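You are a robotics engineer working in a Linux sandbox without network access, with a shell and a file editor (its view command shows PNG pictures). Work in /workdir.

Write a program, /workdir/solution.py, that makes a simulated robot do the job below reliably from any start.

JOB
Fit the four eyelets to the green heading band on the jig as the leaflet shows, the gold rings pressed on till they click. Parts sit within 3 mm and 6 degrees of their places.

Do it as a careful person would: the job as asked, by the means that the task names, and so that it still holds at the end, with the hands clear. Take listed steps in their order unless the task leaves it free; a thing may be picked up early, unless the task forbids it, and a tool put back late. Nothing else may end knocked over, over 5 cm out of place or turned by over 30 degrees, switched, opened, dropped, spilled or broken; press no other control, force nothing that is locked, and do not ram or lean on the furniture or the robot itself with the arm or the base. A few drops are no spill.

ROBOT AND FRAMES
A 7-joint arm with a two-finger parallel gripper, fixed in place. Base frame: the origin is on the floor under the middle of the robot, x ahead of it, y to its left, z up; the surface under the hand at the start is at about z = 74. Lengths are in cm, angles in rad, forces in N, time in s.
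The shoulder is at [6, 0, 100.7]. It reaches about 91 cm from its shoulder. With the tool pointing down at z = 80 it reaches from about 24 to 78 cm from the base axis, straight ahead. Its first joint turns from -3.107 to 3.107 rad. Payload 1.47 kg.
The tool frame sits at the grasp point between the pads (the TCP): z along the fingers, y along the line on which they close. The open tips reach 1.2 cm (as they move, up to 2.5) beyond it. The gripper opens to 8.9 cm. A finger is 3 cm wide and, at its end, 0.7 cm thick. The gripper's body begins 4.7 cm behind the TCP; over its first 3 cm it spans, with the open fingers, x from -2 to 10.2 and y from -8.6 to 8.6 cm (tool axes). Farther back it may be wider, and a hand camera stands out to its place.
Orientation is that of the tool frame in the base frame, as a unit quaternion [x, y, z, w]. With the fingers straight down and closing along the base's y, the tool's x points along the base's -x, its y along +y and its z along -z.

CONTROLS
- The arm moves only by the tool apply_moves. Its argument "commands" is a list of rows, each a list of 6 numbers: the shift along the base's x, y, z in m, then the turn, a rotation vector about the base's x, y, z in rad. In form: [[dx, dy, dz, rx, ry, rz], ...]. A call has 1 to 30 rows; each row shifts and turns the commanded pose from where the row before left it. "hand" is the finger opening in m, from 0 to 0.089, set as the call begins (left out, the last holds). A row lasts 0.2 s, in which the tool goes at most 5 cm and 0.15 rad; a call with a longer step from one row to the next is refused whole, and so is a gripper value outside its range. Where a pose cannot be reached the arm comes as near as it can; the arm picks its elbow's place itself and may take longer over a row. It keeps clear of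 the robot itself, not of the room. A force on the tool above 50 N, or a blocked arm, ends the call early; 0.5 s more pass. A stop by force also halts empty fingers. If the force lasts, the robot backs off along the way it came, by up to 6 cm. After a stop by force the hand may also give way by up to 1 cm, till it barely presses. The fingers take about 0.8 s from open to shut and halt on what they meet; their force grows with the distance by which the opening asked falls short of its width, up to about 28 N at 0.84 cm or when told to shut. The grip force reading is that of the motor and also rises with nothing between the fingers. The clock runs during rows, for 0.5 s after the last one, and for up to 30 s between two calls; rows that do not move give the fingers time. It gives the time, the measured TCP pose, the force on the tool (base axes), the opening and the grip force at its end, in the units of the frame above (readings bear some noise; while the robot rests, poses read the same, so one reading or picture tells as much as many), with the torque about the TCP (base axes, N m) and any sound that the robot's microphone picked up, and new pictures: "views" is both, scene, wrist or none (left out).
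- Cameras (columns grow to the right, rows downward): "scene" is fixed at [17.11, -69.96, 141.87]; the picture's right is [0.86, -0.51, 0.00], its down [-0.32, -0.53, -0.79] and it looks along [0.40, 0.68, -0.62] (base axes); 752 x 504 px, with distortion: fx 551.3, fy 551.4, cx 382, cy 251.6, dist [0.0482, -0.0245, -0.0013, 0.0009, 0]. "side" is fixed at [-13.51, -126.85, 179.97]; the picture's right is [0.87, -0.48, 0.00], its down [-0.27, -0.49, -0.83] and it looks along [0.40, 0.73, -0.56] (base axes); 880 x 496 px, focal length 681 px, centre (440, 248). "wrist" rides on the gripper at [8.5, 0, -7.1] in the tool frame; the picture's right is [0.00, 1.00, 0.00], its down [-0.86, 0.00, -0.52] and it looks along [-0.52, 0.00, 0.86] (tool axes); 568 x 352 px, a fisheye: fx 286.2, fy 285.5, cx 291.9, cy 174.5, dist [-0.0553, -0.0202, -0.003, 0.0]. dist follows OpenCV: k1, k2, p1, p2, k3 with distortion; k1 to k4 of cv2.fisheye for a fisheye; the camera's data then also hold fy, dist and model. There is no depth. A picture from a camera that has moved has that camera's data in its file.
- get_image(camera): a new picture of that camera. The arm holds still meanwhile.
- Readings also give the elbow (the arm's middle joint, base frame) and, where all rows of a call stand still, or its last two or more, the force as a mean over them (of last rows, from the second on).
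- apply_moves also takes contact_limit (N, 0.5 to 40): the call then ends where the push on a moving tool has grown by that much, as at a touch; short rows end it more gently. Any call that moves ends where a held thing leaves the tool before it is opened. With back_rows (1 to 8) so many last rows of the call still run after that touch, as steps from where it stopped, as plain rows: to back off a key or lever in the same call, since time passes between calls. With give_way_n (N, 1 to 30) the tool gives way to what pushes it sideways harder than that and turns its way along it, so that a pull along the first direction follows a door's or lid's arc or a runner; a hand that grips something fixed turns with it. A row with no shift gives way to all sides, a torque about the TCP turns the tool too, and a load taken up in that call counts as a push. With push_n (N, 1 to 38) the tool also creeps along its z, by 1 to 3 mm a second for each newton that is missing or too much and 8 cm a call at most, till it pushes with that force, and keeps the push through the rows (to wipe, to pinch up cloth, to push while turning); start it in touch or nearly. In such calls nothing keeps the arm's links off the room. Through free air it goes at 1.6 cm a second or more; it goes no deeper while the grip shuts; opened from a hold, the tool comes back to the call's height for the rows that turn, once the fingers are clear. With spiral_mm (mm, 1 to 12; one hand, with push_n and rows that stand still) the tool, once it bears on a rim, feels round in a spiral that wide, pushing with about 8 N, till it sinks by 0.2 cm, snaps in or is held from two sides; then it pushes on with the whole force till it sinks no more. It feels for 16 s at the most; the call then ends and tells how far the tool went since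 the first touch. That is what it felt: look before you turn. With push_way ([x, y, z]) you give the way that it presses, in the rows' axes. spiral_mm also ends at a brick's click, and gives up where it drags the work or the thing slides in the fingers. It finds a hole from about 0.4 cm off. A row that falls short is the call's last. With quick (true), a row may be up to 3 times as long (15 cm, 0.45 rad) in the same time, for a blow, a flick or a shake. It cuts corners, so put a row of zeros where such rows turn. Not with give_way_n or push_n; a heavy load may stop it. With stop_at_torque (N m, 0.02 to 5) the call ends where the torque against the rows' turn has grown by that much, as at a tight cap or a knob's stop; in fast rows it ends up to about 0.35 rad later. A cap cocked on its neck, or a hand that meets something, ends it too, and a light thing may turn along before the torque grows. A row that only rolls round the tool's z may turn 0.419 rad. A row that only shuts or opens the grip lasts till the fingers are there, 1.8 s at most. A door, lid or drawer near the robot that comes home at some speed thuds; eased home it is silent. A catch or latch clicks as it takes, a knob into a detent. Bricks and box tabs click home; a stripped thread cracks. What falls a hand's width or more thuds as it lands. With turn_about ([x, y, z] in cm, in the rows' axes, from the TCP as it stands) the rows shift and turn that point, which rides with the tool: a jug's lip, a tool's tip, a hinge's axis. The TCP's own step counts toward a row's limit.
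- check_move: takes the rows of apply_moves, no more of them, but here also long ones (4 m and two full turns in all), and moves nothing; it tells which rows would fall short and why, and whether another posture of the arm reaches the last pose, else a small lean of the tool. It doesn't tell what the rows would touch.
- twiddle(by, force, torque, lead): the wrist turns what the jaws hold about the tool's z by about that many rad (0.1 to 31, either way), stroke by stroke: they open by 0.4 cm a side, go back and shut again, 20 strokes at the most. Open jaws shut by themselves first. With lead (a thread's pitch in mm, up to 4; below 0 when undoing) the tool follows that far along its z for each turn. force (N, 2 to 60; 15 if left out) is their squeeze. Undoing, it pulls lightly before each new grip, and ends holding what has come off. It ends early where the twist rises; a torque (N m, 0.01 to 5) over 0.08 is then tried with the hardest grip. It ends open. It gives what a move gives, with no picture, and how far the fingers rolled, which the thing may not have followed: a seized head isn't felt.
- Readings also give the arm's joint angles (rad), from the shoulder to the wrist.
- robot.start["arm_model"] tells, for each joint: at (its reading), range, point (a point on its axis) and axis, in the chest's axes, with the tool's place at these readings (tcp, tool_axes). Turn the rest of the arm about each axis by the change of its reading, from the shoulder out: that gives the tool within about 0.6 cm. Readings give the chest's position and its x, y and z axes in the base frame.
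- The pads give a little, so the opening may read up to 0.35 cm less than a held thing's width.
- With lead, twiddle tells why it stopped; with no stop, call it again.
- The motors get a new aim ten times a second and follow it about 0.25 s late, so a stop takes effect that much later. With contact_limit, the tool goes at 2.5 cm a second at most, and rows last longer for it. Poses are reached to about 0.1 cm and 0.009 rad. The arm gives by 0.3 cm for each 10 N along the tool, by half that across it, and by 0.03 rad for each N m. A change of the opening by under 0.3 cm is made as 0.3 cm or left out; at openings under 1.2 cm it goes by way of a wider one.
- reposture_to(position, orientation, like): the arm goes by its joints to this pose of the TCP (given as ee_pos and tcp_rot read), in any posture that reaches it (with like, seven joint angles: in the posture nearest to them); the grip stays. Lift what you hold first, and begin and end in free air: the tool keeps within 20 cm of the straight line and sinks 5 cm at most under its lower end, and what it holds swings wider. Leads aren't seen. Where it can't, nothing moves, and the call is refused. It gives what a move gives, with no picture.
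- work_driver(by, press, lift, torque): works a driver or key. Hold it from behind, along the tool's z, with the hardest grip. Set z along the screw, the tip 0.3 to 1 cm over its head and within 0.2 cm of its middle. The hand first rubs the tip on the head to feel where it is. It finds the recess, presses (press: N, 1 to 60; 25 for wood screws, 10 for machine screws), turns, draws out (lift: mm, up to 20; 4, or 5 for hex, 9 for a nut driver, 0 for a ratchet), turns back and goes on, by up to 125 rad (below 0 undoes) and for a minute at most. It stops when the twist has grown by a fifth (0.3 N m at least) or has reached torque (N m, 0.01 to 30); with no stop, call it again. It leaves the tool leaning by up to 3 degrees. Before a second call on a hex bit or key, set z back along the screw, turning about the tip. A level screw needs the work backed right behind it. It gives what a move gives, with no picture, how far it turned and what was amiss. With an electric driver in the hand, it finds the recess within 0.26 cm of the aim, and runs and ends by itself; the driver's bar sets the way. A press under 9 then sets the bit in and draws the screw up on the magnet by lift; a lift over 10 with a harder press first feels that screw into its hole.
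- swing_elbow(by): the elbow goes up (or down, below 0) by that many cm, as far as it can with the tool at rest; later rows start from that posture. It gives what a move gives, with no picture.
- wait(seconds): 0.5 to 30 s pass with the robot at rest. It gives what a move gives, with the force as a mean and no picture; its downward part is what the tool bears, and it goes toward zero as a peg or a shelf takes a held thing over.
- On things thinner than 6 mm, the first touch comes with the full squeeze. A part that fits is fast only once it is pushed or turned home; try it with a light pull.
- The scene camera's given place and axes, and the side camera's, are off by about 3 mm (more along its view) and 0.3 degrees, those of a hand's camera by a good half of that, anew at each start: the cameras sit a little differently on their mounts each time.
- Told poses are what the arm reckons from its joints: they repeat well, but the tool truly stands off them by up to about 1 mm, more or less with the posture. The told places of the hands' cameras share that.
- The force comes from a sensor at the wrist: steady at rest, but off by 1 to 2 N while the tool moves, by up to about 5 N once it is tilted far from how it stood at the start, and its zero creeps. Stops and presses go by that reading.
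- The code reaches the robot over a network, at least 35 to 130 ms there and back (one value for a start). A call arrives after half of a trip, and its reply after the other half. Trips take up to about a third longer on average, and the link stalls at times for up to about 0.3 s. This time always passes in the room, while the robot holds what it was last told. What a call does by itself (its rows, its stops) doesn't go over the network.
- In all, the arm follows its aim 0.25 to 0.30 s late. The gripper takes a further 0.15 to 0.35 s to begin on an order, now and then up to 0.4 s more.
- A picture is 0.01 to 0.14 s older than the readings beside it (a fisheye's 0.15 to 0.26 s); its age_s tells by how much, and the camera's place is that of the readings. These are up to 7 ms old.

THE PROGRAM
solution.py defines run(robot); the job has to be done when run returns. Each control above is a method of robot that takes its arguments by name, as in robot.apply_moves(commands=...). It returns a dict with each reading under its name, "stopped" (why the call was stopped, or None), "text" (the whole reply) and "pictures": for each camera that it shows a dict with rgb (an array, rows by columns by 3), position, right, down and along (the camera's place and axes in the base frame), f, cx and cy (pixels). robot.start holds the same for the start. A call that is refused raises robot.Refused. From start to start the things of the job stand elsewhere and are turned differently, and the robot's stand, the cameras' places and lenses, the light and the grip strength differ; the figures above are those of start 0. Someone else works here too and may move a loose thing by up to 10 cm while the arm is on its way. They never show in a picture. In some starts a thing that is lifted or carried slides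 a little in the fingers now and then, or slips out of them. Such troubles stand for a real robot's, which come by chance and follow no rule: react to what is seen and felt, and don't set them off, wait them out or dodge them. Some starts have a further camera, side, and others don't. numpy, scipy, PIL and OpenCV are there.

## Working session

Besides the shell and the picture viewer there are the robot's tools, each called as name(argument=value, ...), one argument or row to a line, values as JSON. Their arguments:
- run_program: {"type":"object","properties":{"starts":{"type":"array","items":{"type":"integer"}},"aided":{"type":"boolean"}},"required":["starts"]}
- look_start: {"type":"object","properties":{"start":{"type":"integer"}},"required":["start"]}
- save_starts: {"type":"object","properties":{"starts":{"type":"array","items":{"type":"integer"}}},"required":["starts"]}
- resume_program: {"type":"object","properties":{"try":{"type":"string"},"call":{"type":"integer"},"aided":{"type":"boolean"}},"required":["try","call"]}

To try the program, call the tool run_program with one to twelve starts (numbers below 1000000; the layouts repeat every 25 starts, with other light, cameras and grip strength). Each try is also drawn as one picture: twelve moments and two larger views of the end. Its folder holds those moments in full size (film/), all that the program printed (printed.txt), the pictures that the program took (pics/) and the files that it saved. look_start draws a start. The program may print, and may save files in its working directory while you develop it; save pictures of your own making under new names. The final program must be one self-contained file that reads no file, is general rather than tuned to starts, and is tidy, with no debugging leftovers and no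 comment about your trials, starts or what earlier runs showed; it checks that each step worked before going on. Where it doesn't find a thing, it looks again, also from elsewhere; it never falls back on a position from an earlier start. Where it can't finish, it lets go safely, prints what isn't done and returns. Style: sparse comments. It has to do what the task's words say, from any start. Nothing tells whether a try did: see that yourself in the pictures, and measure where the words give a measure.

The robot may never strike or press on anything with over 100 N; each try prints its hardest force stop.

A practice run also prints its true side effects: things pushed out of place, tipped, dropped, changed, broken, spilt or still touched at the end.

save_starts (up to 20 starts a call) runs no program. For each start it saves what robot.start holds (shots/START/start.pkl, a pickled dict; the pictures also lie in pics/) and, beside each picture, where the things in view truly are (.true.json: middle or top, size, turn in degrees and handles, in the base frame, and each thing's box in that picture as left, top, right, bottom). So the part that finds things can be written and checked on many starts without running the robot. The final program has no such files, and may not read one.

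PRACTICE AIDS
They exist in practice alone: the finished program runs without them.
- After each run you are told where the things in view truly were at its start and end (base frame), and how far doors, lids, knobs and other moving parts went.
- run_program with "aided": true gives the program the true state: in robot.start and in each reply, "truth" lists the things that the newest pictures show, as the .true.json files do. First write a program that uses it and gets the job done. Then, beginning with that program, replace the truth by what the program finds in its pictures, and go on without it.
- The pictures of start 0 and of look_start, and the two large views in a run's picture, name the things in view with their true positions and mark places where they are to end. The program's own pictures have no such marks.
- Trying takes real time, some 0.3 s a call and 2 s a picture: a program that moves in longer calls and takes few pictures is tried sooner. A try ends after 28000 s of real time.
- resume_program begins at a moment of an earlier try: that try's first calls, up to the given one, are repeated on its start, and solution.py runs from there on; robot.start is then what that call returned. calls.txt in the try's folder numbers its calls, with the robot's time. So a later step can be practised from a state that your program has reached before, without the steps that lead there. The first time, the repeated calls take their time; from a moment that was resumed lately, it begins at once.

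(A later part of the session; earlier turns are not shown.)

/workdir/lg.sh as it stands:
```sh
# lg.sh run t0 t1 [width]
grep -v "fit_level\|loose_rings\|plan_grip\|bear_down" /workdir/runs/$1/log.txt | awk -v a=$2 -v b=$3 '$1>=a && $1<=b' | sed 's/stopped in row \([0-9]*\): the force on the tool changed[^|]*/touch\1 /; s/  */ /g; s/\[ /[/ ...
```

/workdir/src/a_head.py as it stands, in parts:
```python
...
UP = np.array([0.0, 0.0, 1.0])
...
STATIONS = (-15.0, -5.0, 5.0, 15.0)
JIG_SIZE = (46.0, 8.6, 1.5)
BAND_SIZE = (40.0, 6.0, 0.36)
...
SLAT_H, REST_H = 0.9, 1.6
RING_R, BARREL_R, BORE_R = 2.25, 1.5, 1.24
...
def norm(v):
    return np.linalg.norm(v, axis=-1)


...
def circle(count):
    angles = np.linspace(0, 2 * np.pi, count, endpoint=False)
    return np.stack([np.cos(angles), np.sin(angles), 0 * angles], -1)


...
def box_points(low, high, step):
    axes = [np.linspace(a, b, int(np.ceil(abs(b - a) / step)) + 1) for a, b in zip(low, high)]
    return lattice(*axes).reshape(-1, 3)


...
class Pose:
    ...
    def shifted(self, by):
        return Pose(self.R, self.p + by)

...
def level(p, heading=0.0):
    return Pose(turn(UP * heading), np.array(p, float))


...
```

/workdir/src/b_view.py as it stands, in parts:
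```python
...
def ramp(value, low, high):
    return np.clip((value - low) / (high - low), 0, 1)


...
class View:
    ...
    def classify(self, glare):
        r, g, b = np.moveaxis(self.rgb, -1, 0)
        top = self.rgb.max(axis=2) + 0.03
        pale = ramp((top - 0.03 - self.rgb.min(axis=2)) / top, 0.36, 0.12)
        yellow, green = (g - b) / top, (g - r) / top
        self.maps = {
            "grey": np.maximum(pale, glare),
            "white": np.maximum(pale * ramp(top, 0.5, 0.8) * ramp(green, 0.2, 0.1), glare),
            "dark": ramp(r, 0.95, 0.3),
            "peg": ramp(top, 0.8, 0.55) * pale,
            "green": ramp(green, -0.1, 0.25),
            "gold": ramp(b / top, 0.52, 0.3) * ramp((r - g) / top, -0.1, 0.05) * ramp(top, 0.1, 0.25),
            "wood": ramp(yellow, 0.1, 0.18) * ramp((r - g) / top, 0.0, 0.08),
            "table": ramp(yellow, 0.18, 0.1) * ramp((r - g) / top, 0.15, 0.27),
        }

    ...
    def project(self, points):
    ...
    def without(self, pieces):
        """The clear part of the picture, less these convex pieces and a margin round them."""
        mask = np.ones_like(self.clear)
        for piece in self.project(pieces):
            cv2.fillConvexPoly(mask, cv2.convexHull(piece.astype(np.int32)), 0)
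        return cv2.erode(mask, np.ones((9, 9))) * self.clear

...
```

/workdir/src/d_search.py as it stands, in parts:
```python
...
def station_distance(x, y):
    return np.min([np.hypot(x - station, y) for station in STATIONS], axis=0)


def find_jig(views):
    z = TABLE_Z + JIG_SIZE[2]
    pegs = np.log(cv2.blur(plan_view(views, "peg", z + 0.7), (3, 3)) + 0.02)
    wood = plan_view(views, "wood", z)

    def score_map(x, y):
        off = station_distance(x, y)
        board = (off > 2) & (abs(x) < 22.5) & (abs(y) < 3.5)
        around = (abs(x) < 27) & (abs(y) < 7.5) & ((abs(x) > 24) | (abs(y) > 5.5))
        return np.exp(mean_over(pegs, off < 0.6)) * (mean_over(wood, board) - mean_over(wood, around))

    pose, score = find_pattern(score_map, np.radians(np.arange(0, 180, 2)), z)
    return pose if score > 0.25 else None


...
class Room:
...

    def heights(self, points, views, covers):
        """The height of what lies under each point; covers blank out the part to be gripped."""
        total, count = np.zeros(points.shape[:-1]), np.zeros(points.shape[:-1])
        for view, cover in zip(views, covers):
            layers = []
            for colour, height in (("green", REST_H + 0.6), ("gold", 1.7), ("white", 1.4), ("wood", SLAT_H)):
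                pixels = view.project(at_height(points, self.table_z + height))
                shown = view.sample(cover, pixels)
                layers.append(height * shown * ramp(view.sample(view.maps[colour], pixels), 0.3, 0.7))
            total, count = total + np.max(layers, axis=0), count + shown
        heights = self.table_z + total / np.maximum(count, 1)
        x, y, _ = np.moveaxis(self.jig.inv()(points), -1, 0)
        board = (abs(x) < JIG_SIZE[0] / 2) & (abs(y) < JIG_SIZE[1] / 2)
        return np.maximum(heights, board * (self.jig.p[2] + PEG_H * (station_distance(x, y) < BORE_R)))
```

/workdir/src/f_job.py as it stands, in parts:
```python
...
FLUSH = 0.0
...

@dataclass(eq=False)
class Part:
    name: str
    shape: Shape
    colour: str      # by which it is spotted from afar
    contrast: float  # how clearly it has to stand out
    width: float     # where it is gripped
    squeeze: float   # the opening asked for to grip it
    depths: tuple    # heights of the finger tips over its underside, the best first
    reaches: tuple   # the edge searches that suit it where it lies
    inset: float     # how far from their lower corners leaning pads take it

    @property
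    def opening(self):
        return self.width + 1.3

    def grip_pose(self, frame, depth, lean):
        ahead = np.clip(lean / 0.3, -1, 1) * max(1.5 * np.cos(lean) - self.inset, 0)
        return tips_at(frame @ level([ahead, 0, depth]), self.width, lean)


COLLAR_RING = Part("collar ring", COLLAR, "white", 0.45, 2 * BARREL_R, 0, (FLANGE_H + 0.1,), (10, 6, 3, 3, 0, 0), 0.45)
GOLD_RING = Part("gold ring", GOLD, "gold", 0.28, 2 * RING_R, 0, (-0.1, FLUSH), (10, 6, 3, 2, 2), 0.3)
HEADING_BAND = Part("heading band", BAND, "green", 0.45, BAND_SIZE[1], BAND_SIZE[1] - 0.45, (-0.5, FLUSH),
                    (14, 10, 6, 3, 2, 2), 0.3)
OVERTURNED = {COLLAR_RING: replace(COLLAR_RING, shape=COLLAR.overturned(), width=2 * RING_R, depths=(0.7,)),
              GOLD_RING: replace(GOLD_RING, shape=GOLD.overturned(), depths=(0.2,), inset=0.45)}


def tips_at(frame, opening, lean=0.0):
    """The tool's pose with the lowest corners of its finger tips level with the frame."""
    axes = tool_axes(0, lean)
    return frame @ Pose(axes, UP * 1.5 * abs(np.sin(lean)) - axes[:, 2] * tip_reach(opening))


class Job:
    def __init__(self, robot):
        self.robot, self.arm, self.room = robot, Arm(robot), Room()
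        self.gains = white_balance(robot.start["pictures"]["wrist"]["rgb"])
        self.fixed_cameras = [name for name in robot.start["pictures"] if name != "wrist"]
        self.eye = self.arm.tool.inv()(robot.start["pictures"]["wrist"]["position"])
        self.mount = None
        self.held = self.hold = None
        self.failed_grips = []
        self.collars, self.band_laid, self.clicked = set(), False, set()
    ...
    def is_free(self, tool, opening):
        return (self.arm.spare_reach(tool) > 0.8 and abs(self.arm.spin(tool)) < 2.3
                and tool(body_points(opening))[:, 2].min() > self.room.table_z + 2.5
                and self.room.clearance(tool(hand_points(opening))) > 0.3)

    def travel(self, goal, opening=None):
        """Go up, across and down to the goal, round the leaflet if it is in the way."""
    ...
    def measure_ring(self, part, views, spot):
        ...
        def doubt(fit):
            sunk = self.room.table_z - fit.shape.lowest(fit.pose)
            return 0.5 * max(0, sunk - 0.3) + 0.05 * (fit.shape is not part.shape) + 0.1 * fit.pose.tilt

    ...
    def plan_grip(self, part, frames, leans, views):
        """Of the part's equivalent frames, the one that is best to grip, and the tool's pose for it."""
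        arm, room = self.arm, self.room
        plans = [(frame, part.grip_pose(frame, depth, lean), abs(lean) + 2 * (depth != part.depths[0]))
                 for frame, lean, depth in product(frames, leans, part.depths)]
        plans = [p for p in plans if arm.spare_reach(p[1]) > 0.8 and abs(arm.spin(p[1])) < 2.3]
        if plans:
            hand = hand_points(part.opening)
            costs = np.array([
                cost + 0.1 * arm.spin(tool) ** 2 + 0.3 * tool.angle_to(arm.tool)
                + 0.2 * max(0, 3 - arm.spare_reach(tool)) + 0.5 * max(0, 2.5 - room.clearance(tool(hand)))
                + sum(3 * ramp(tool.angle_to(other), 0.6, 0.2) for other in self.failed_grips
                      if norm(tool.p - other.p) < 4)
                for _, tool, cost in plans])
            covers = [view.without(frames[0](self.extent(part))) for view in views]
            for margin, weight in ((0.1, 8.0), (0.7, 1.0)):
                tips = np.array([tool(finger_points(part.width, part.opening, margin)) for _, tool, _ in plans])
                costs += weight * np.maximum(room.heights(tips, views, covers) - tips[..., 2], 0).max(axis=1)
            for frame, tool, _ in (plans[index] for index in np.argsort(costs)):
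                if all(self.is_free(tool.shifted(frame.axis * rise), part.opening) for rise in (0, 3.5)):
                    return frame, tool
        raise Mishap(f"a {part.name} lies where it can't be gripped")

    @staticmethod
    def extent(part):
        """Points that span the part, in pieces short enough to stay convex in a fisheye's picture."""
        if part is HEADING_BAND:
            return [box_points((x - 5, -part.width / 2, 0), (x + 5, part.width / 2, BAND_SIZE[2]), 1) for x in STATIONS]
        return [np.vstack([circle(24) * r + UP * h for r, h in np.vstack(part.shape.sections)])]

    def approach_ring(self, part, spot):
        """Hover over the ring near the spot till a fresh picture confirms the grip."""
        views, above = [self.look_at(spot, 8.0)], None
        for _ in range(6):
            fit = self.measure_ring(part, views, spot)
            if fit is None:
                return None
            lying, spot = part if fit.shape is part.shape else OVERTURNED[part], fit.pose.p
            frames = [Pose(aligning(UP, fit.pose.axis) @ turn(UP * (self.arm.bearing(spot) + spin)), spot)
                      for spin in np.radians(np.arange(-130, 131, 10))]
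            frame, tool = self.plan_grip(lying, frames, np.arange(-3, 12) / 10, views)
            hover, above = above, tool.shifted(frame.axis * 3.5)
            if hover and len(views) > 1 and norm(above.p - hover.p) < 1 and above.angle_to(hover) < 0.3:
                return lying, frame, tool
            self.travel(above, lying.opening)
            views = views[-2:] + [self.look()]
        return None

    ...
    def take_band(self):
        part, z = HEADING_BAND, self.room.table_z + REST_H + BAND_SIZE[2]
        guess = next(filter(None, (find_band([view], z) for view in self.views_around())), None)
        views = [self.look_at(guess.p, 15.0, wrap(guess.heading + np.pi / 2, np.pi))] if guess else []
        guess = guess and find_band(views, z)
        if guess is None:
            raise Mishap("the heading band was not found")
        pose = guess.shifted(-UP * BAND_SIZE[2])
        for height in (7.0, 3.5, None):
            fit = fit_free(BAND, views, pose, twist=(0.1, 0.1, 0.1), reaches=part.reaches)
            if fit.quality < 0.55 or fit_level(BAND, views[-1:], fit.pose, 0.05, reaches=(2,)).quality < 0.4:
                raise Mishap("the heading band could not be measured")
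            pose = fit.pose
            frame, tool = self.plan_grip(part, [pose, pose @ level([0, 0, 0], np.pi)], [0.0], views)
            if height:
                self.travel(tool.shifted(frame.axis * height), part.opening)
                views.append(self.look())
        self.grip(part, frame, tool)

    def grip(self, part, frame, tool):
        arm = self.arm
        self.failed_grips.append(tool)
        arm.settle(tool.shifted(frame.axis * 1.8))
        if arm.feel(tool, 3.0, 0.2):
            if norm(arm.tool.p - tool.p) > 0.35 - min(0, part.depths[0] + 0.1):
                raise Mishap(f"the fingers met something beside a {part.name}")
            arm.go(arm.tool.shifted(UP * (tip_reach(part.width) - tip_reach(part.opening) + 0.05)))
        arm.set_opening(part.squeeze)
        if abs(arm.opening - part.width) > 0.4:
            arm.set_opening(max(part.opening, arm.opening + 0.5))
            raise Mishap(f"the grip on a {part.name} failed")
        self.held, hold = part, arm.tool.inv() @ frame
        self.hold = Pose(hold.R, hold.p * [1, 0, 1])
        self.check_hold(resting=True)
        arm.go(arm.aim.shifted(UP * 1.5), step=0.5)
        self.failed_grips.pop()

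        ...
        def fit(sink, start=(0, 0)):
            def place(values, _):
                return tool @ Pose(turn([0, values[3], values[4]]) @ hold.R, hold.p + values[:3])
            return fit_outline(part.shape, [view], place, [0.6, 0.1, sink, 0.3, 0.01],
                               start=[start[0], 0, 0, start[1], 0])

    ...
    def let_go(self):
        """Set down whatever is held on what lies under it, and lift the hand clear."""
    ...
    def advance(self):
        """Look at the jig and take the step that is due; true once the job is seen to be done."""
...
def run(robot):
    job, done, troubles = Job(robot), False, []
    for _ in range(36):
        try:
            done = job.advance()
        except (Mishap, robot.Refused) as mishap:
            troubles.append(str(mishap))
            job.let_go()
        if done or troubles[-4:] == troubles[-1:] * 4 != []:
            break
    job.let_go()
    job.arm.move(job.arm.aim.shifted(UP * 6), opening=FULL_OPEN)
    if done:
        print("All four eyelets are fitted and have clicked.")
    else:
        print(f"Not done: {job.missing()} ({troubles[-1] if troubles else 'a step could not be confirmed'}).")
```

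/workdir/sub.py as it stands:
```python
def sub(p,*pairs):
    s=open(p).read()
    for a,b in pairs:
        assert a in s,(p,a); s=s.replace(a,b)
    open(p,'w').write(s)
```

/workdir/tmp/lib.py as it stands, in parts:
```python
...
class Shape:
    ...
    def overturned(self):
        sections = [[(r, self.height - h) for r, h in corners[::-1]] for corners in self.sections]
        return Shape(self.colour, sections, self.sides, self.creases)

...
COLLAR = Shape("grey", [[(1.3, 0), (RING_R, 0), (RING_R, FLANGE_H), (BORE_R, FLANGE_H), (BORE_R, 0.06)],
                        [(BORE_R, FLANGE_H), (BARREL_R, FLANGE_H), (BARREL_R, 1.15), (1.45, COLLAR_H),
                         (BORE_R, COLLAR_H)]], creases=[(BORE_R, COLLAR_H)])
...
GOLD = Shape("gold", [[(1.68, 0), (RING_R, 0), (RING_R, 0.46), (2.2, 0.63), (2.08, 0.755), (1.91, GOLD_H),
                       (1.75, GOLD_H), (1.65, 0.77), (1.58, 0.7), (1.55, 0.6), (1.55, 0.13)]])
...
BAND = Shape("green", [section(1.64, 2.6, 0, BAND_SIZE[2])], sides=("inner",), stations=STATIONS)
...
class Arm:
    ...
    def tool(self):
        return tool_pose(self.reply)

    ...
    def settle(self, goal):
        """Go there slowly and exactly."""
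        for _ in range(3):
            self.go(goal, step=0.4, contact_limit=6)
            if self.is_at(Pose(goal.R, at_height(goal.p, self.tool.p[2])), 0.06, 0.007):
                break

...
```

```bash
cd /workdir && python3 - <<'EOF'
from sub import sub
sub('src/d_search.py',
('return pose if score > 0.25 else None','return pose if score > 0.35 else None'),
('''    def heights(self, points, views, covers):
        """The height of what lies under each point; covers blank out the part to be gripped."""
        total, count = np.zeros(points.shape[:-1]), np.zeros(points.shape[:-1])
        for view, cover in zip(views, covers):
            layers = []
            for colour, height in (("green", REST_H + 0.6), ("gold", 1.7), ("white", 1.4), ("wood", SLAT_H)):
''','''    def heights(self, points, views, ignored):
        """The height of what lies under each point, judged by its colour, but for the ignored pieces."""
        total, count = np.zeros(points.shape[:-1]), np.zeros(points.shape[:-1])
        for view in views:
            cover, layers = view.without([*ignored, *self.jig(slab_pieces(JIG_SIZE) - UP * JIG_SIZE[2])]), []
            for colour, height in (("green", REST_H + 0.6), ("shiny", 1.7), ("white", 1.4), ("wood", SLAT_H)):
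'''),
('PEG_H * (station_distance(x, y) < BORE_R)','COLLAR_H * (station_distance(x, y) < 1.9)'))
sub('src/a_head.py',
('''@dataclass(eq=False)
class Pose:''','''def slab_pieces(size):
    """Points that span a long box, in pieces short enough to stay convex in a fisheye's picture."""
    length, width, height = size
    piece = box_points((0, -width / 2, 0), (length / 8, width / 2, height), 1.5)
    return np.array([piece + [length * k / 8, 0, 0] for k in range(-4, 4)])


@dataclass(eq=False)
class Pose:'''))
sub('src/b_view.py',
('''        for piece in self.project(pieces):
            cv2.fillConvexPoly(mask, cv2.convexHull(piece.astype(np.int32)), 0)''','''        for piece in pieces:
            cv2.fillConvexPoly(mask, cv2.convexHull(self.project(piece).astype(np.int32)), 0)'''),
('''        self.maps = {''','''        gold = ramp(b / top, 0.52, 0.3) * ramp((r - g) / top, -0.1, 0.05)
        self.maps = {'''),
('''            "gold": ramp(b / top, 0.52, 0.3) * ramp((r - g) / top, -0.1, 0.05) * ramp(top, 0.1, 0.25),
''','''            "gold": gold * ramp(top, 0.1, 0.25),
            "shiny": gold * ramp(top, 0.5, 0.75),
'''))
sub('src/f_job.py',
('''    inset: float     # how far from their lower corners leaning pads take it
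''','''    waist: float     # the height down to which the pads have to cover its side
'''),
('''        ahead = np.clip(lean / 0.3, -1, 1) * max(1.5 * np.cos(lean) - self.inset, 0)
        return tips_at(frame @ level([ahead, 0, depth]), self.width, lean)
''','''        """Leaning pads take the part nearer to their lower corners."""
        inset = max(0.35, (self.waist - depth) / (abs(np.tan(lean)) + 1e-6))
        ahead = np.sign(lean) * max(1.5 * np.cos(lean) - inset, 0)
        return tips_at(frame @ level([ahead, 0, depth]), self.width, lean)

    def pieces(self):
        if self.shape is BAND:
            return slab_pieces(BAND_SIZE)
        return [np.vstack([circle(24) * r + UP * h for r, h in np.vstack(self.shape.sections)])]
'''),
('(10, 6, 3, 3, 0, 0), 0.45)','(10, 6, 3, 3, 0, 0), 0.75)'),
('(-0.1, FLUSH), (10, 6, 3, 2, 2), 0.3)','(-0.2, FLUSH), (10, 6, 3, 2, 2), 0.15)'),
('(14, 10, 6, 3, 2, 2), 0.3)','(14, 10, 6, 3, 2, 2), 0.15)'),
('''OVERTURNED = {COLLAR_RING: replace(COLLAR_RING, shape=COLLAR.overturned(), width=2 * RING_R, depths=(0.7,)),
              GOLD_RING: replace(GOLD_RING, shape=GOLD.overturned(), depths=(0.2,), inset=0.45)}
''','''OVERTURNED = {COLLAR_RING: replace(COLLAR_RING, shape=COLLAR.overturned(), width=2 * RING_R, depths=(0.7,), waist=1.0),
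              GOLD_RING: replace(GOLD_RING, shape=GOLD.overturned(), depths=(0.2,), waist=0.45)}
'''),
('''class Job:
''','''def backed_off(tool, by):
    """The tool moved up as steeply as it can without shifting towards either finger."""
    way = UP - tool.R[:, 1] * tool.R[2, 1]
    return tool.shifted(by * way / norm(way))


class Job:
'''),
('''            return 0.5 * max(0, sunk - 0.3) + 0.05 * (fit.shape is not part.shape) + 0.1 * fit.pose.tilt''',
 '''            return 0.5 * max(0, sunk - 0.3) + 0.1 * fit.pose.tilt'''),
('''            covers = [view.without(frames[0](self.extent(part))) for view in views]
''','''            itself = frames[0](part.pieces())
'''),
('room.heights(tips, views, covers)','room.heights(tips, views, itself)'),
('self.is_free(tool.shifted(frame.axis * rise), part.opening)','self.is_free(backed_off(tool, rise), part.opening)'),
('''    @staticmethod
    def extent(part):
        """Points that span the part, in pieces short enough to stay convex in a fisheye's picture."""
        if part is HEADING_BAND:
            return [box_points((x - 5, -part.width / 2, 0), (x + 5, part.width / 2, BAND_SIZE[2]), 1) for x in STATIONS]
        return [np.vstack([circle(24) * r + UP * h for r, h in np.vstack(part.shape.sections)])]

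''',''),
('above, tool.shifted(frame.axis * 3.5)','above, backed_off(tool, 3.5)'),
('self.travel(tool.shifted(frame.axis * height), part.opening)','self.travel(backed_off(tool, height), part.opening)'),
('arm.settle(tool.shifted(frame.axis * 1.8))','arm.settle(backed_off(tool, 1.8))'),
('> 0.35 - min(0, part.depths[0] + 0.1):','> part.waist - part.depths[0] + 0.1:'),
('''    for _ in range(36):
        try:
            done = job.advance()
        except (Mishap, robot.Refused) as mishap:
            troubles.append(str(mishap))
            job.let_go()
        if done or troubles[-4:] == troubles[-1:] * 4 != []:
            break
''','''    for _ in range(40):
        try:
            done, troubles = job.advance(), []
        except (Mishap, robot.Refused) as mishap:
            troubles.append(str(mishap))
            job.let_go()
        if done or len(troubles) == 6:
            break
'''))
EOF
sh build.sh && echo ok
```

```text
ok
```

run_program(
  starts=[1,2,7,34],
  aided=true,
)

```text
start 1: the program ran to its end; ended at 443 s after 296 calls; force stops 0; side effects: none; picture: runs/017_start1/film.png
truly, at the start (base frame, cm): collar ring middle [45.9, 19.7, 74.7], turned -178.0 degrees; collar ring middle [63.8, 18.6, 75.6], turned 99.0 degrees; collar ring middle [68.9, 35.4, 74.7], turned -123.0 degrees; collar ring middle [88.6, 16.6, 74.7], turned 77.0 degrees; heading band middle [68.2, -10.0, 75.8], turned -90.0 degrees; face ring middle [55.2, -41.5, 75.3], turned -90.0 degrees; face ring middle [54.5, -50.7, 75.3], turned -91.0 degrees; face ring middle [64.3, -40.8, 75.3], turned -94.0 degrees; face ring middle [64.2, -49.8, 75.3], turned -96.0 degrees
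truly, at the end (base frame, cm): collar ring middle [55.2, -15.0, 76.2], turned 135.0 degrees; collar ring middle [55.2, -24.9, 76.2], turned 48.0 degrees; collar ring middle [55.2, -5.0, 76.2], turned -158.0 degrees; collar ring middle [55.2, 5.0, 76.2], turned 71.0 degrees; heading band middle [55.3, -9.9, 76.1], turned -90.0 degrees; face ring middle [55.2, 5.0, 76.7], turned -12.0 degrees; face ring middle [55.2, -24.9, 76.7], turned -32.0 degrees; face ring middle [55.2, -5.0, 76.7], turned -35.0 degrees; face ring middle [55.2, -15.0, 76.7], turned -56.0 degrees; eyelet leaflet middle [87.4, -21.0, 87.3], turned -95.0 degrees
All four eyelets are fitted and have clicked.
8s untwist; snap26; snap17; snap25; snap19 cpu 25

start 2: the program ran to its end; ended at 425 s after 293 calls; force stops 0; side effects: none; picture: runs/017_start2/film.png
truly, at the start (base frame, cm): collar ring middle [81.5, 30.9, 74.7], turned -49.0 degrees; collar ring middle [73.5, 26.4, 74.7], turned 96.0 degrees; collar ring middle [40.2, 27.6, 74.7], turned -92.0 degrees; collar ring middle [41.4, 6.7, 74.7], turned -39.0 degrees; heading band middle [68.2, 0.0, 75.8], turned -90.0 degrees; face ring middle [55.1, -32.8, 75.3], turned -91.0 degrees; face ring middle [55.2, -39.5, 75.3], turned -90.0 degrees; face ring middle [64.1, -31.5, 75.3], turned -87.0 degrees; face ring middle [65.1, -38.8, 75.3], turned -90.0 degrees
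truly, at the end (base frame, cm): collar ring middle [55.2, 5.0, 76.2], turned -66.0 degrees; collar ring middle [55.2, 15.0, 76.2], turned 91.0 degrees; collar ring middle [55.2, -5.0, 76.2], turned -138.0 degrees; collar ring middle [55.2, -15.0, 76.2], turned -66.0 degrees; heading band middle [55.2, 0.0, 76.1], turned -90.0 degrees; face ring middle [55.2, 15.0, 76.7], turned 1.0 degrees; face ring middle [55.2, -5.0, 76.7], turned -28.0 degrees; face ring middle [55.2, 5.0, 76.7], turned -11.0 degrees; face ring middle [55.2, -15.0, 76.7], turned -56.0 degrees; eyelet leaflet middle [90.1, 0.0, 87.3], turned -84.0 degrees
All four eyelets are fitted and have clicked.
8s untwist; snap16; snap19; snap15; snap21 cpu 27

start 7: the program ran to its end; ended at 428 s after 289 calls; force stops 0; side effects: none; picture: runs/017_start7/film.png
truly, at the start (base frame, cm): collar ring middle [77.3, 29.8, 74.7], turned -167.0 degrees; collar ring middle [42.6, 24.1, 74.7], turned 157.0 degrees; collar ring middle [35.5, 37.6, 74.7], turned -109.0 degrees; collar ring middle [62.9, 31.2, 75.5], turned 20.0 degrees; heading band middle [68.2, 0.0, 75.8], turned -90.0 degrees; face ring middle [54.6, -30.6, 75.3], turned -93.0 degrees; face ring middle [55.2, -39.5, 75.3], turned -90.0 degrees; face ring middle [63.9, -31.4, 75.3], turned -80.0 degrees; face ring middle [64.0, -38.0, 75.3], turned -89.0 degrees; eyelet leaflet middle [88.0, -0.9, 87.3], turned -105.0 degrees
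truly, at the end (base frame, cm): collar ring middle [55.2, 5.0, 76.2], turned 177.0 degrees; collar ring middle [55.1, -15.0, 76.2], turned 112.0 degrees; collar ring middle [55.2, -5.0, 76.2], turned -168.0 degrees; collar ring middle [55.2, 15.0, 76.2], turned 30.0 degrees; heading band middle [55.2, -0.1, 76.1], turned -90.0 degrees; face ring middle [55.2, 15.0, 76.7], turned 5.0 degrees; face ring middle [55.2, 5.0, 76.7], turned -13.0 degrees; face ring middle [55.1, -15.0, 76.7], turned -39.0 degrees; face ring middle [55.2, -5.0, 76.7], turned -21.0 degrees; eyelet leaflet middle [88.0, -0.9, 87.3], turned -105.0 degrees
All four eyelets are fitted and have clicked.
9s untwist; snap20; snap28; snap13; snap14 cpu 26

start 34: the program ran to its end; ended at 454 s after 314 calls; force stops 0; side effects: none; picture: runs/017_start34/film.png
truly, at the start (base frame, cm): collar ring middle [75.2, 34.4, 74.7], turned 36.0 degrees; collar ring middle [77.2, 25.8, 74.7], turned 97.0 degrees; collar ring middle [47.9, 2.4, 74.7], turned 162.0 degrees; collar ring middle [56.3, 25.4, 75.2], turned 15.0 degrees; heading band middle [68.2, 0.0, 75.8], turned -90.0 degrees; face ring middle [55.1, -33.0, 75.3], turned -93.0 degrees; face ring middle [55.2, -39.5, 75.3], turned -90.0 degrees; face ring middle [64.5, -33.2, 75.3], turned -94.0 degrees; face ring middle [64.2, -39.8, 75.3], turned -90.0 degrees
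truly, at the end (base frame, cm): collar ring middle [55.1, 5.0, 76.2], turned 21.0 degrees; collar ring middle [55.2, -5.0, 76.2], turned 90.0 degrees; collar ring middle [55.1, 15.0, 76.2], turned 174.0 degrees; collar ring middle [55.1, -15.0, 76.2], turned -90.0 degrees; heading band middle [55.1, 0.0, 76.1], turned -90.0 degrees; face ring middle [55.1, 15.0, 76.7], turned -2.0 degrees; face ring middle [55.1, -15.0, 76.7], turned -38.0 degrees; face ring middle [55.1, 5.0, 76.7], turned -19.0 degrees; face ring middle [55.2, -5.0, 76.7], turned -32.0 degrees; eyelet leaflet middle [90.6, 0.8, 87.3], turned -90.0 degrees
All four eyelets are fitted and have clicked.
172s SLIP; snap20; snap18; snap18; snap20 cpu 29
```

```bash
cd /workdir && rm -rf tmp/src_v2 && cp -r src tmp/src_v2 && sh lg.sh 017_start34 130 260 230
```

```text
 131.5 set_opening 0 -> None | [76.9, 25.77, 77.23] F[0.2, -0.3, 0.2] w3.0 g27.8 
 131.5 check_hold {'resting': True} -> [V35wr, 0.08] P[-0.85 0.05 3.15] ax[0.31 0. -0.95] h-0.00 w3.0 last F(P[77.02 25.71 73.97] ax[0.01 -0. 1.] h-0.00 COLLAR v[-0.03 0.05 0. -0.01 0.] q0.83 a0.83)
 133.2 grip -> None J[0.4, 1.04, -0.047, 1.065, -0.105, 0.761, 0.456]
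 138.5 check_hold -> [V36wr, 0.03] P[-0.87 0.05 3.15] ax[0.3 0. -0.95] h-0.00 w3.0 last F(P[51.82 -4.72 78.95] ax[0. 0. 1.] h-0.10 COLLAR v[-0.02 -0. -0. 0. 0.] q0.64 a0.68)
 145.9 feel P[54.98 -4.98 78.51] ax[0.3 -0.03 -0.95] h-0.11 -> touch9 | [55.01, -4.91, 79.4] F[-0.1, -0.3, 0.4] w3.0 g28.4 
 147.7 press 7 {'give_way_n': 1.5} -> None | [54.87, -4.93, 78.78] F[0.0, -0.6, 0.5] w3.0 g27.3 
 149.1 set_opening 4.30 -> None | [54.88, -4.94, 78.78] F[0.0, -0.4, -0.2] w4.28 g0.1 
 149.1 put_onto P[55.13 -5.05 75.55] ax[0. 0. 1.] h-0.10 1.05 0.25 PEG -> None h=-0.03 J[-0.03, 0.265, -0.063, 2.428, 0.052, 0.148, -0.031]
 149.1 advance -> False 
 154.9 inspect -> {'collar': [-15.0, -5.0, 15.0], 'cloth': [], 'band': [], 'gold': []} 
 159.0 measure_ring collar ring [V42wr] [75.4 33.6 75.25] -> F(P[75. 34.31 73.87] ax[-0. -0. 1.] h0.00 COLLAR v[-0.02 -0.01 -0.07 0. -0. 0.] q0.79 a0.82) 
 161.2 measure_ring collar ring [V42wr, V43wr] [75. 34.31 73.87] -> F(P[75.02 34.32 73.95] ax[0. 0. 1.] h0.00 COLLAR v[0. -0. -0. -0. 0. 0.] q0.81 a0.84) 
 161.2 approach_ring -> [collar ring, P[75.02 34.32 73.95] ax[0. 0. 1.] h0.46, P[74.9 34.26 77.23] ax[0.26 0.13 -0.96] h0.46] 
 166.8 feel P[74.9 34.26 77.23] ax[0.26 0.13 -0.96] h0.46 3.00 0.20 -> None | [74.95, 34.28, 77.26] F[0.2, -0.2, 0.1] w4.28 g0.1 
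 168.8 set_opening 0 -> None | [74.95, 34.28, 77.26] F[0.2, 0.0, 0.0] w3.0 g27.6 
 168.8 check_hold {'resting': True} -> [V44wr, 0.05] P[-0.9 0.03 3.19] ax[0.31 0. -0.95] h0.01 w3.0 last F(P[75.04 34.27 73.94] ax[0.01 0.01 1.] h0.46 COLLAR v[-0.01 0.03 0. -0.01 0.] q0.88 a0.82)
 170.5 grip -> None J[0.417, 1.11, 0.087, 0.942, -0.106, 0.794, 0.042]
 171.9 STOP/HEARD stopped in row 3: the held thing left the tool; the commanded pose is now the measured one | [74.92, 34.29, 81.43] F[0.2, -0.3, -0.4] w0.0 g20.4 
 171.9 put_onto RAISED Mishap('stopped in row 3: the held thing left the tool; the commanded pose is now the measured one')
 171.9 advance RAISED Mishap('stopped in row 3: the held thing left the tool; the commanded pose is now the measured one')
 173.3 let_go -> None 
 178.2 inspect -> {'collar': [-15.0, -5.0, 15.0], 'cloth': [], 'band': [], 'gold': []} 
 182.4 measure_ring collar ring [V50wr] [75.8 32.8 75.25] -> F(P[75.28 33.44 73.93] ax[-0. -0. 1.] h0.00 COLLAR v[-0.02 -0.01 -0.05 0. -0. 0.] q0.79 a0.83) 
 185.1 measure_ring collar ring [V50wr, V51wr] [75.28 33.44 73.93] -> F(P[75.3 33.43 73.97] ax[0. -0. 1.] h0.00 COLLAR v[0. -0. -0. 0. 0. 0.] q0.80 a0.85) 
 185.1 approach_ring -> [collar ring, P[75.3 33.43 73.97] ax[0. -0. 1.] h0.45, P[75.18 33.38 77.26] ax[0.27 0.13 -0.96] h0.45] 
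 192.1 feel P[75.18 33.38 77.26] ax[0.27 0.13 -0.96] h0.45 3.00 0.20 -> None | [75.19, 33.36, 77.27] F[0.2, -0.2, -0.2] w4.24 g0.0 
 193.5 set_opening 0 -> None | [75.18, 33.36, 77.26] F[0.2, -0.2, -0.2] w2.92 g28.0 
 193.5 check_hold {'resting': True} -> [V52wr, 0.05] P[-0.89 0.01 3.18] ax[0.31 0. -0.95] h0.01 w2.92 last F(P[75.28 33.39 73.96] ax[0.01 0. 1.] h0.45 COLLAR v[-0.04 0.01 0. -0.01 0.] q0.90 a0.83)
 195.3 grip -> None J[0.405, 1.087, 0.082, 0.983, -0.098, 0.768, 0.037]
 200.3 check_hold -> [V53wr, 0.07] P[-0.87 0.06 3.18] ax[0.32 0. -0.95] h0.01 w2.92 last F(P[51.92 4.58 78.81] ax[0.01 0. 1.] h0.10 COLLAR v[0.02 0.05 -0. -0.01 0.] q0.65 a0.71)
 208.6 feel P[54.95 4.98 78.54] ax[0.31 0.03 -0.95] h0.11 -> touch13 | [54.94, 4.97, 78.77] F[0.0, -0.3, 0.2] w2.92 g27.4 
 210.0 set_opening 4.30 -> None | [54.94, 4.96, 78.77] F[0.3, -0.2, -0.1] w4.24 g0.0 
 210.0 put_onto P[55.13 4.95 75.55] ax[0. 0. 1.] h0.10 1.05 0.25 PEG -> None h=-0.07 J[0.091, 0.265, 0.012, 2.443, 0.033, 0.112, -0.04]
 210.0 advance -> False 
 215.6 inspect -> {'collar': [-15.0, -5.0, 5.0, 15.0], 'cloth': [], 'band': [], 'gold': []} 
 232.4 feel P[68.17 -0.06 77.31] ax[-0.01 0. -1.] h1.57 3.00 0.20 -> None | [68.2, -0.08, 77.34] F[0.4, -0.2, -0.1] w7.28 g0.0 
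 233.8 set_opening 5.55 -> None | [68.22, -0.08, 77.38] F[0.5, 0.3, 2.0] w6.0 g10.7 
 233.8 check_hold {'resting': True} -> [V61wr, 0.07] P[0.02 -0.06 1.68] ax[-0.01 -0. -1.] h-0.00 w6.0 last F(P[68.14 -0.06 75.7] ax[0.01 -0.01 1.] h1.57 BAND v[-0.01 -0.06 0. 0.01 0.] q0.95 a0.49)
 235.5 grip -> None J[-0.166, 0.738, 0.208, 1.52, -0.166, 0.913, -1.475]
 239.0 check_hold -> [V62wr, 0.06] P[-0.03 -0.04 1.68] ax[-0. -0. -1.] h-0.00 w6.0 last F(P[55.15 -0.12 79.23] ax[0. 0.01 1.] h1.58 BAND v[-0.05 0.02 0. -0.01 -0.] q0.85 a0.57)
 243.9 feel P[55.17 -0.02 77.32] ax[-0. -0. -1.] h1.57 -> touch12 | [55.28, -0.03, 77.69] F[0.5, -0.2, 0.1] w6.0 g10.6 
 245.5 set_opening 7.30 -> None | [55.2, 0.02, 77.68] F[0.5, 0.0, -0.3] w7.32 g0.1 
 245.5 put_onto P[55.13 -0.05 75.94] ax[0. 0. 1.] h1.57 0.97 0.35 -> None h=0.06 J[-0.223, 0.389, 0.227, 2.149, -0.161, 0.625, -1.449]
 245.5 lay_band -> None 
 245.5 advance -> False 
 252.5 inspect -> {'collar': [], 'cloth': [-15.0, -5.0, 5.0, 15.0], 'band': [-15.0, -5.0, 5.0, 15.0], 'gold': []} 
 255.2 measure_ring gold ring [V66wr] [55. -32.8 75.25] -> F(P[55.09 -33.03 74.98] ax[0. -0. 1.] h0.00 GOLD v[0.01 -0.01 0.02 0. 0. 0.] q0.89 a0.76) 
 258.4 measure_ring gold ring [V66wr, V67wr] [55.09 -33.03 74.98] -> F(P[55.07 -33.03 74.94] ax[0. -0. 1.] h0.00 GOLD v[0. -0.01 0.02 0. 0. 0.] q0.84 a0.69) 
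 258.4 approach_ring -> [gold ring, P[55.07 -33.03 74.94] ax[0. -0. 1.] h-1.29, P[55.07 -33.03 77.09] ax[-0. 0. -1.] h-1.29] 
```

View /workdir/runs/017_start34/film.png

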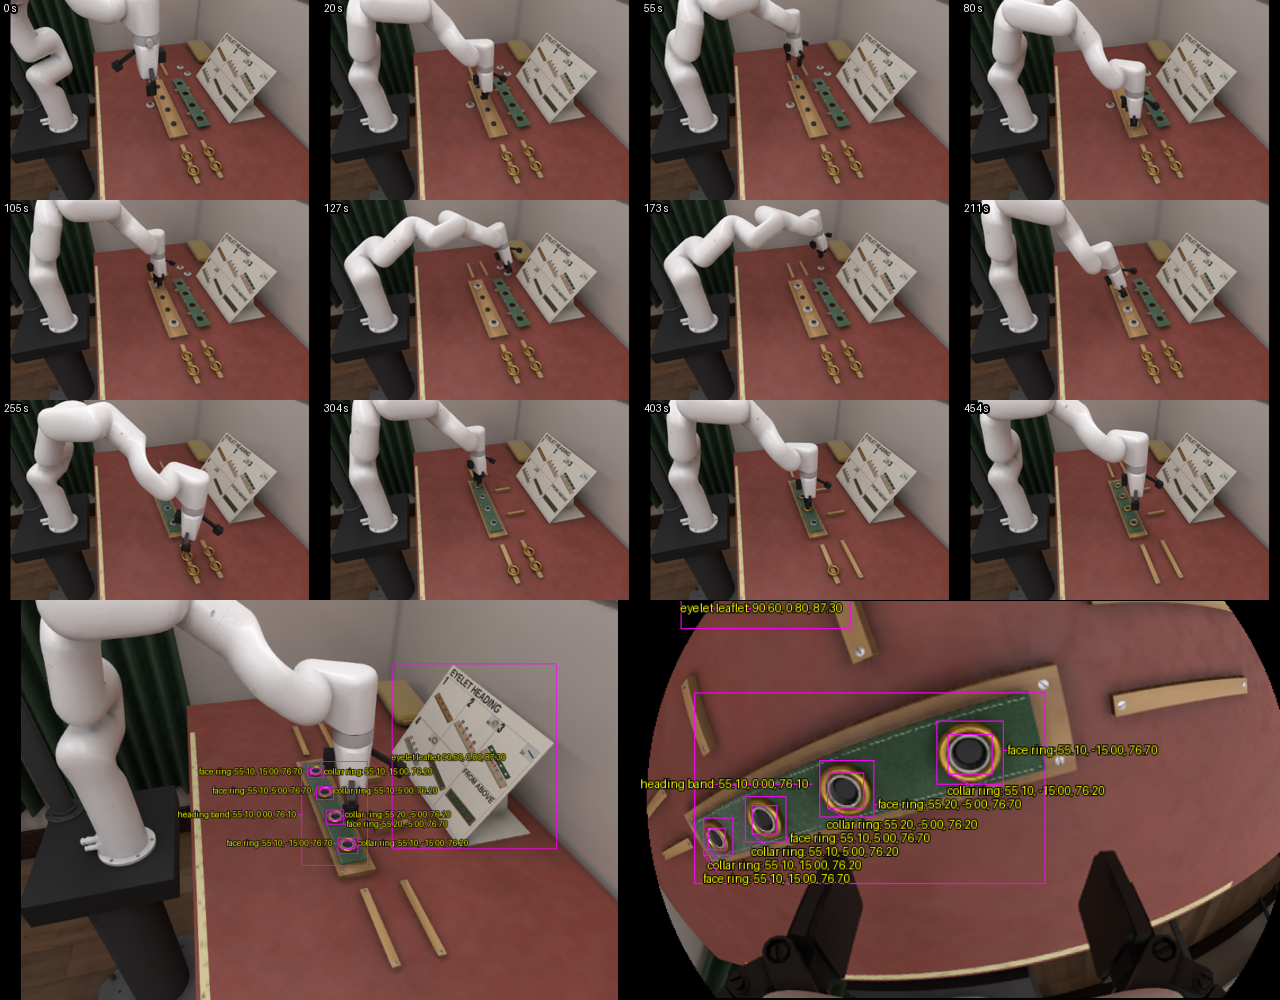

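run_program(
  starts=[3,8,10,13,14,25,29,30],
  aided=true,
)

```text
start 3: the program ran to its end; ended at 473 s after 316 calls; force stops 0; side effects: none; picture: runs/018_start3/film.png
truly, at the start (base frame, cm): collar ring middle [37.4, 8.1, 74.7], turned 81.0 degrees; collar ring middle [72.9, 32.1, 74.7], turned 45.0 degrees; collar ring middle [65.5, 21.7, 75.5], turned -141.0 degrees; collar ring middle [54.5, 29.8, 75.6], turned -141.0 degrees; heading band middle [68.2, -10.0, 75.8], turned -90.0 degrees; face ring middle [54.9, -41.9, 75.3], turned -84.0 degrees; face ring middle [55.2, -49.5, 75.3], turned -90.0 degrees; face ring middle [64.3, -40.6, 75.3], turned -90.0 degrees; face ring middle [63.8, -47.9, 75.3], turned -91.0 degrees
truly, at the end (base frame, cm): collar ring middle [55.1, -15.0, 76.2], turned 50.0 degrees; collar ring middle [55.2, 5.0, 76.2], turned 24.0 degrees; collar ring middle [55.2, -5.0, 76.2], turned -159.0 degrees; collar ring middle [55.2, -25.0, 76.2], turned 170.0 degrees; heading band middle [55.1, -10.0, 76.1], turned -90.0 degrees; face ring middle [55.2, 5.0, 76.7], turned -16.0 degrees; face ring middle [55.1, -15.0, 76.7], turned -32.0 degrees; face ring middle [55.2, -5.0, 76.7], turned -31.0 degrees; face ring middle [55.2, -25.0, 76.7], turned -48.0 degrees; eyelet leaflet middle [88.3, -3.6, 87.3], turned -78.0 degrees
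All four eyelets are fitted and have clicked.
7s untwist; 52s untwist; 80s SLIP; snap22; snap21; snap23; snap18 cpu 29

start 8: the program ran to its end; ended at 479 s after 333 calls; force stops 0; side effects: none; picture: runs/018_start8/film.png
truly, at the start (base frame, cm): collar ring middle [53.9, 37.5, 75.4], turned 149.0 degrees; collar ring middle [56.4, 52.0, 75.5], turned 127.0 degrees; collar ring middle [72.7, 35.0, 74.7], turned 78.0 degrees; collar ring middle [59.9, 62.1, 74.7], turned 33.0 degrees; heading band middle [68.2, 10.0, 75.8], turned -90.0 degrees; face ring middle [55.2, -21.5, 75.3], turned -90.0 degrees; face ring middle [55.1, -30.1, 75.3], turned -96.0 degrees; face ring middle [64.3, -20.4, 75.3], turned -96.0 degrees; face ring middle [63.8, -30.6, 75.3], turned -89.0 degrees
truly, at the end (base frame, cm): collar ring middle [55.1, -5.0, 76.2], turned 166.0 degrees; collar ring middle [55.2, 25.0, 76.2], turned 111.0 degrees; collar ring middle [55.2, 5.0, 76.2], turned 56.0 degrees; collar ring middle [55.2, 15.0, 76.2], turned 9.0 degrees; heading band middle [55.3, 10.0, 76.1], turned -90.0 degrees; face ring middle [55.2, 15.0, 76.7], turned 0.0 degrees; face ring middle [55.2, 25.0, 76.7], turned 3.0 degrees; face ring middle [55.2, 5.0, 76.7], turned -21.0 degrees; face ring middle [55.1, -5.0, 76.7], turned -38.0 degrees; eyelet leaflet middle [89.7, 7.0, 87.3], turned -80.0 degrees
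All four eyelets are fitted and have clicked.
75s SLIP; 165s SLIP; 239s untwist; snap21; snap17; snap24; snap18 cpu 34

start 10: the program ran to its end; ended at 457 s after 313 calls; force stops 0; side effects: none; picture: runs/018_start10/film.png
truly, at the start (base frame, cm): collar ring middle [49.3, 47.1, 74.7], turned -132.0 degrees; collar ring middle [72.1, 26.4, 74.7], turned 37.0 degrees; collar ring middle [76.6, 37.6, 74.7], turned -144.0 degrees; collar ring middle [81.8, 16.8, 74.7], turned -54.0 degrees; heading band middle [68.2, 0.0, 75.8], turned -90.0 degrees; face ring middle [55.5, -33.1, 75.3], turned -96.0 degrees; face ring middle [55.2, -39.5, 75.3], turned -90.0 degrees; face ring middle [64.2, -33.1, 75.3], turned -85.0 degrees; face ring middle [64.2, -39.8, 75.3], turned -90.0 degrees
truly, at the end (base frame, cm): collar ring middle [55.1, -15.0, 76.2], turned -176.0 degrees; collar ring middle [55.2, -5.0, 76.2], turned 10.0 degrees; collar ring middle [55.2, 5.0, 76.2], turned -166.0 degrees; collar ring middle [55.2, 15.0, 76.2], turned -17.0 degrees; heading band middle [55.2, 0.0, 76.1], turned -90.0 degrees; face ring middle [55.2, 15.0, 76.7], turned -4.0 degrees; face ring middle [55.2, 5.0, 76.7], turned -15.0 degrees; face ring middle [55.2, -5.0, 76.7], turned -19.0 degrees; face ring middle [55.1, -15.0, 76.7], turned -43.0 degrees; eyelet leaflet middle [84.5, -10.6, 87.3], turned -95.0 degrees
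All four eyelets are fitted and have clicked.
8s untwist; 213s untwist; snap32; snap26; snap18; snap23 cpu 31

start 13: the program ran to its end; ended at 450 s after 301 calls; force stops 0; side effects: none; picture: runs/018_start13/film.png
truly, at the start (base frame, cm): collar ring middle [46.3, 34.1, 74.7], turned 29.0 degrees; collar ring middle [64.2, 41.6, 75.6], turned -158.0 degrees; collar ring middle [76.3, 36.6, 74.7], turned -108.0 degrees; collar ring middle [81.5, 17.7, 74.7], turned 128.0 degrees; heading band middle [68.2, 0.0, 75.8], turned -90.0 degrees; face ring middle [55.8, -33.2, 75.3], turned -92.0 degrees; face ring middle [55.4, -40.2, 75.3], turned -93.0 degrees; face ring middle [64.4, -31.0, 75.3], turned -93.0 degrees; face ring middle [64.3, -40.0, 75.3], turned -86.0 degrees
truly, at the end (base frame, cm): collar ring middle [55.1, -15.0, 76.2], turned -28.0 degrees; collar ring middle [55.2, 15.0, 76.2], turned -177.0 degrees; collar ring middle [55.2, 5.0, 76.2], turned -131.0 degrees; collar ring middle [55.2, -5.0, 76.2], turned 136.0 degrees; heading band middle [55.2, 0.0, 76.1], turned -90.0 degrees; face ring middle [55.2, 15.0, 76.7], turned -1.0 degrees; face ring middle [55.1, -15.0, 76.7], turned -40.0 degrees; face ring middle [55.2, 5.0, 76.7], turned -19.0 degrees; face ring middle [55.2, -5.0, 76.7], turned -28.0 degrees; eyelet leaflet middle [91.4, -10.8, 87.3], turned -83.0 degrees
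All four eyelets are fitted and have clicked.
51s untwist; snap23; snap21; snap20; snap21 cpu 29

start 14: the program ran to its end; ended at 863 s after 619 calls; force stops 1, the hardest at 50 N; side effects: none; picture: runs/018_start14/film.png
truly, at the start (base frame, cm): collar ring middle [60.4, 53.4, 74.7], turned -160.0 degrees; collar ring middle [70.9, 31.8, 74.7], turned 163.0 degrees; collar ring middle [42.1, 40.0, 74.7], turned -67.0 degrees; collar ring middle [54.4, 38.7, 75.6], turned 96.0 degrees; heading band middle [68.2, 5.0, 75.8], turned -90.0 degrees; face ring middle [55.1, -26.1, 75.3], turned -91.0 degrees; face ring middle [56.0, -34.8, 75.3], turned -92.0 degrees; face ring middle [64.3, -27.7, 75.3], turned -89.0 degrees; face ring middle [64.0, -34.4, 75.3], turned -85.0 degrees
truly, at the end (base frame, cm): collar ring middle [55.2, 10.0, 76.2], turned 161.0 degrees; collar ring middle [55.2, 20.0, 76.2], turned 165.0 degrees; collar ring middle [55.0, -8.5, 77.2], turned -111.0 degrees; collar ring middle [55.2, -9.9, 76.2], turned 8.0 degrees; heading band middle [68.3, 4.9, 75.8], turned -90.0 degrees; face ring middle [55.1, -26.1, 75.3], turned -91.0 degrees; face ring middle [56.0, -34.8, 75.3], turned -92.0 degrees; face ring middle [64.3, -27.7, 75.3], turned -89.0 degrees; face ring middle [64.0, -34.4, 75.3], turned -85.0 degrees
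Not done: 3 collar rings are not on their pegs, the band is not on the jig, 4 gold rings are not pressed home (a place could not be looked at).
8s untwist; 71s SLIP; 290s a collar ring would not go on; 351s a place could not be looked at; 359s a place could not be looked at; 423s a place could not be looked at; 431s a place could not be looked at; 524s the grip on a heading band failed; 549s a heading band slipped out of the fingers; 587s put_band_back; 614s a place could not be looked at; 622s a place could not be looked at; 654s a place could not be looked cpu 76

start 25: the program ran to its end; ended at 802 s after 549 calls; force stops 0; side effects: none; picture: runs/018_start25/film.png
truly, at the start (base frame, cm): collar ring middle [72.4, 28.0, 74.7], turned -176.0 degrees; collar ring middle [40.9, 36.4, 74.7], turned 6.0 degrees; collar ring middle [58.6, 46.5, 74.7], turned 36.0 degrees; collar ring middle [74.4, 40.4, 74.7], turned 58.0 degrees; heading band middle [68.2, 0.0, 75.8], turned -90.0 degrees; face ring middle [55.2, -32.7, 75.3], turned -80.0 degrees; face ring middle [55.2, -39.5, 75.3], turned -90.0 degrees; face ring middle [63.9, -30.4, 75.3], turned -94.0 degrees; face ring middle [64.2, -39.8, 75.3], turned -90.0 degrees
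truly, at the end (base frame, cm): collar ring middle [55.1, -15.0, 76.2], turned 145.0 degrees; collar ring middle [55.2, 15.0, 76.2], turned -28.0 degrees; collar ring middle [55.2, 5.0, 76.2], turned -11.0 degrees; collar ring middle [55.1, -5.0, 76.2], turned 24.0 degrees; heading band middle [55.1, -0.1, 76.1], turned -90.0 degrees; face ring middle [55.2, 15.0, 76.7], turned 11.0 degrees; face ring middle [55.1, -15.0, 76.7], turned -39.0 degrees; face ring middle [55.1, -5.0, 76.7], turned -20.0 degrees; face ring middle [55.2, 5.0, 76.7], turned -13.0 degrees; eyelet leaflet middle [92.8, -10.2, 87.3], turned -88.0 degrees
All four eyelets are fitted and have clicked.
7s untwist; 53s untwist; 234s a collar ring would not go on; 378s no loose collar ring was found; 420s no loose collar ring was found; 456s no loose collar ring was found; 491s no loose collar ring was found; 557s the grip on a heading band failed; 585s the grip on a heading band failed; snap20; snap18; snap24; snap30 cpu 62

start 29: the program ran to its end; ended at 428 s after 296 calls; force stops 0; side effects: none; picture: runs/018_start29/film.png
truly, at the start (base frame, cm): collar ring middle [61.6, 49.1, 74.7], turned 48.0 degrees; collar ring middle [45.8, 32.8, 74.7], turned 20.0 degrees; collar ring middle [45.5, 15.1, 74.7], turned -50.0 degrees; collar ring middle [80.4, 37.6, 74.7], turned -55.0 degrees; heading band middle [68.2, 0.0, 75.8], turned -90.0 degrees; face ring middle [55.2, -31.5, 75.3], turned -90.0 degrees; face ring middle [54.7, -38.7, 75.3], turned -92.0 degrees; face ring middle [64.2, -31.8, 75.3], turned -90.0 degrees; face ring middle [64.2, -39.8, 75.3], turned -90.0 degrees
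truly, at the end (base frame, cm): collar ring middle [55.2, 5.0, 76.2], turned 15.0 degrees; collar ring middle [55.1, -15.0, 76.2], turned 1.0 degrees; collar ring middle [55.2, -5.0, 76.2], turned -79.0 degrees; collar ring middle [55.2, 15.1, 76.2], turned -63.0 degrees; heading band middle [55.2, 0.1, 76.1], turned -90.0 degrees; face ring middle [55.2, 15.1, 76.7], turned 2.0 degrees; face ring middle [55.1, -15.0, 76.7], turned -48.0 degrees; face ring middle [55.2, 5.0, 76.7], turned -16.0 degrees; face ring middle [55.2, -5.0, 76.7], turned -31.0 degrees; eyelet leaflet middle [88.4, 5.2, 87.3], turned -79.0 degrees
All four eyelets are fitted and have clicked.
snap17; snap18; snap23; snap23 cpu 28

start 30: the program ran to its end; ended at 437 s after 304 calls; force stops 0; side effects: none; picture: runs/018_start30/film.png
truly, at the start (base frame, cm): collar ring middle [56.9, 29.2, 75.4], turned -148.0 degrees; collar ring middle [44.2, -0.8, 74.7], turned 74.0 degrees; collar ring middle [47.4, 32.7, 74.7], turned 73.0 degrees; collar ring middle [76.8, 19.5, 74.7], turned -144.0 degrees; heading band middle [68.2, 0.0, 75.8], turned -90.0 degrees; face ring middle [54.6, -30.3, 75.3], turned -91.0 degrees; face ring middle [55.7, -39.8, 75.3], turned -93.0 degrees; face ring middle [64.2, -31.8, 75.3], turned -90.0 degrees; face ring middle [64.5, -40.1, 75.3], turned -90.0 degrees
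truly, at the end (base frame, cm): collar ring middle [55.2, -5.0, 76.2], turned -157.0 degrees; collar ring middle [55.2, 15.1, 76.2], turned 90.0 degrees; collar ring middle [55.1, -15.0, 76.2], turned 12.0 degrees; collar ring middle [55.2, 5.0, 76.2], turned -155.0 degrees; heading band middle [55.1, 0.0, 76.1], turned -90.0 degrees; face ring middle [55.2, 15.1, 76.7], turned 6.0 degrees; face ring middle [55.1, -15.0, 76.7], turned -49.0 degrees; face ring middle [55.2, -5.0, 76.7], turned -18.0 degrees; face ring middle [55.2, 5.0, 76.7], turned -19.0 degrees; eyelet leaflet middle [88.4, -12.1, 87.3], turned -83.0 degrees
All four eyelets are fitted and have clicked.
8s untwist; 224s untwist; snap20; snap30; snap20; snap27 cpu 29
```

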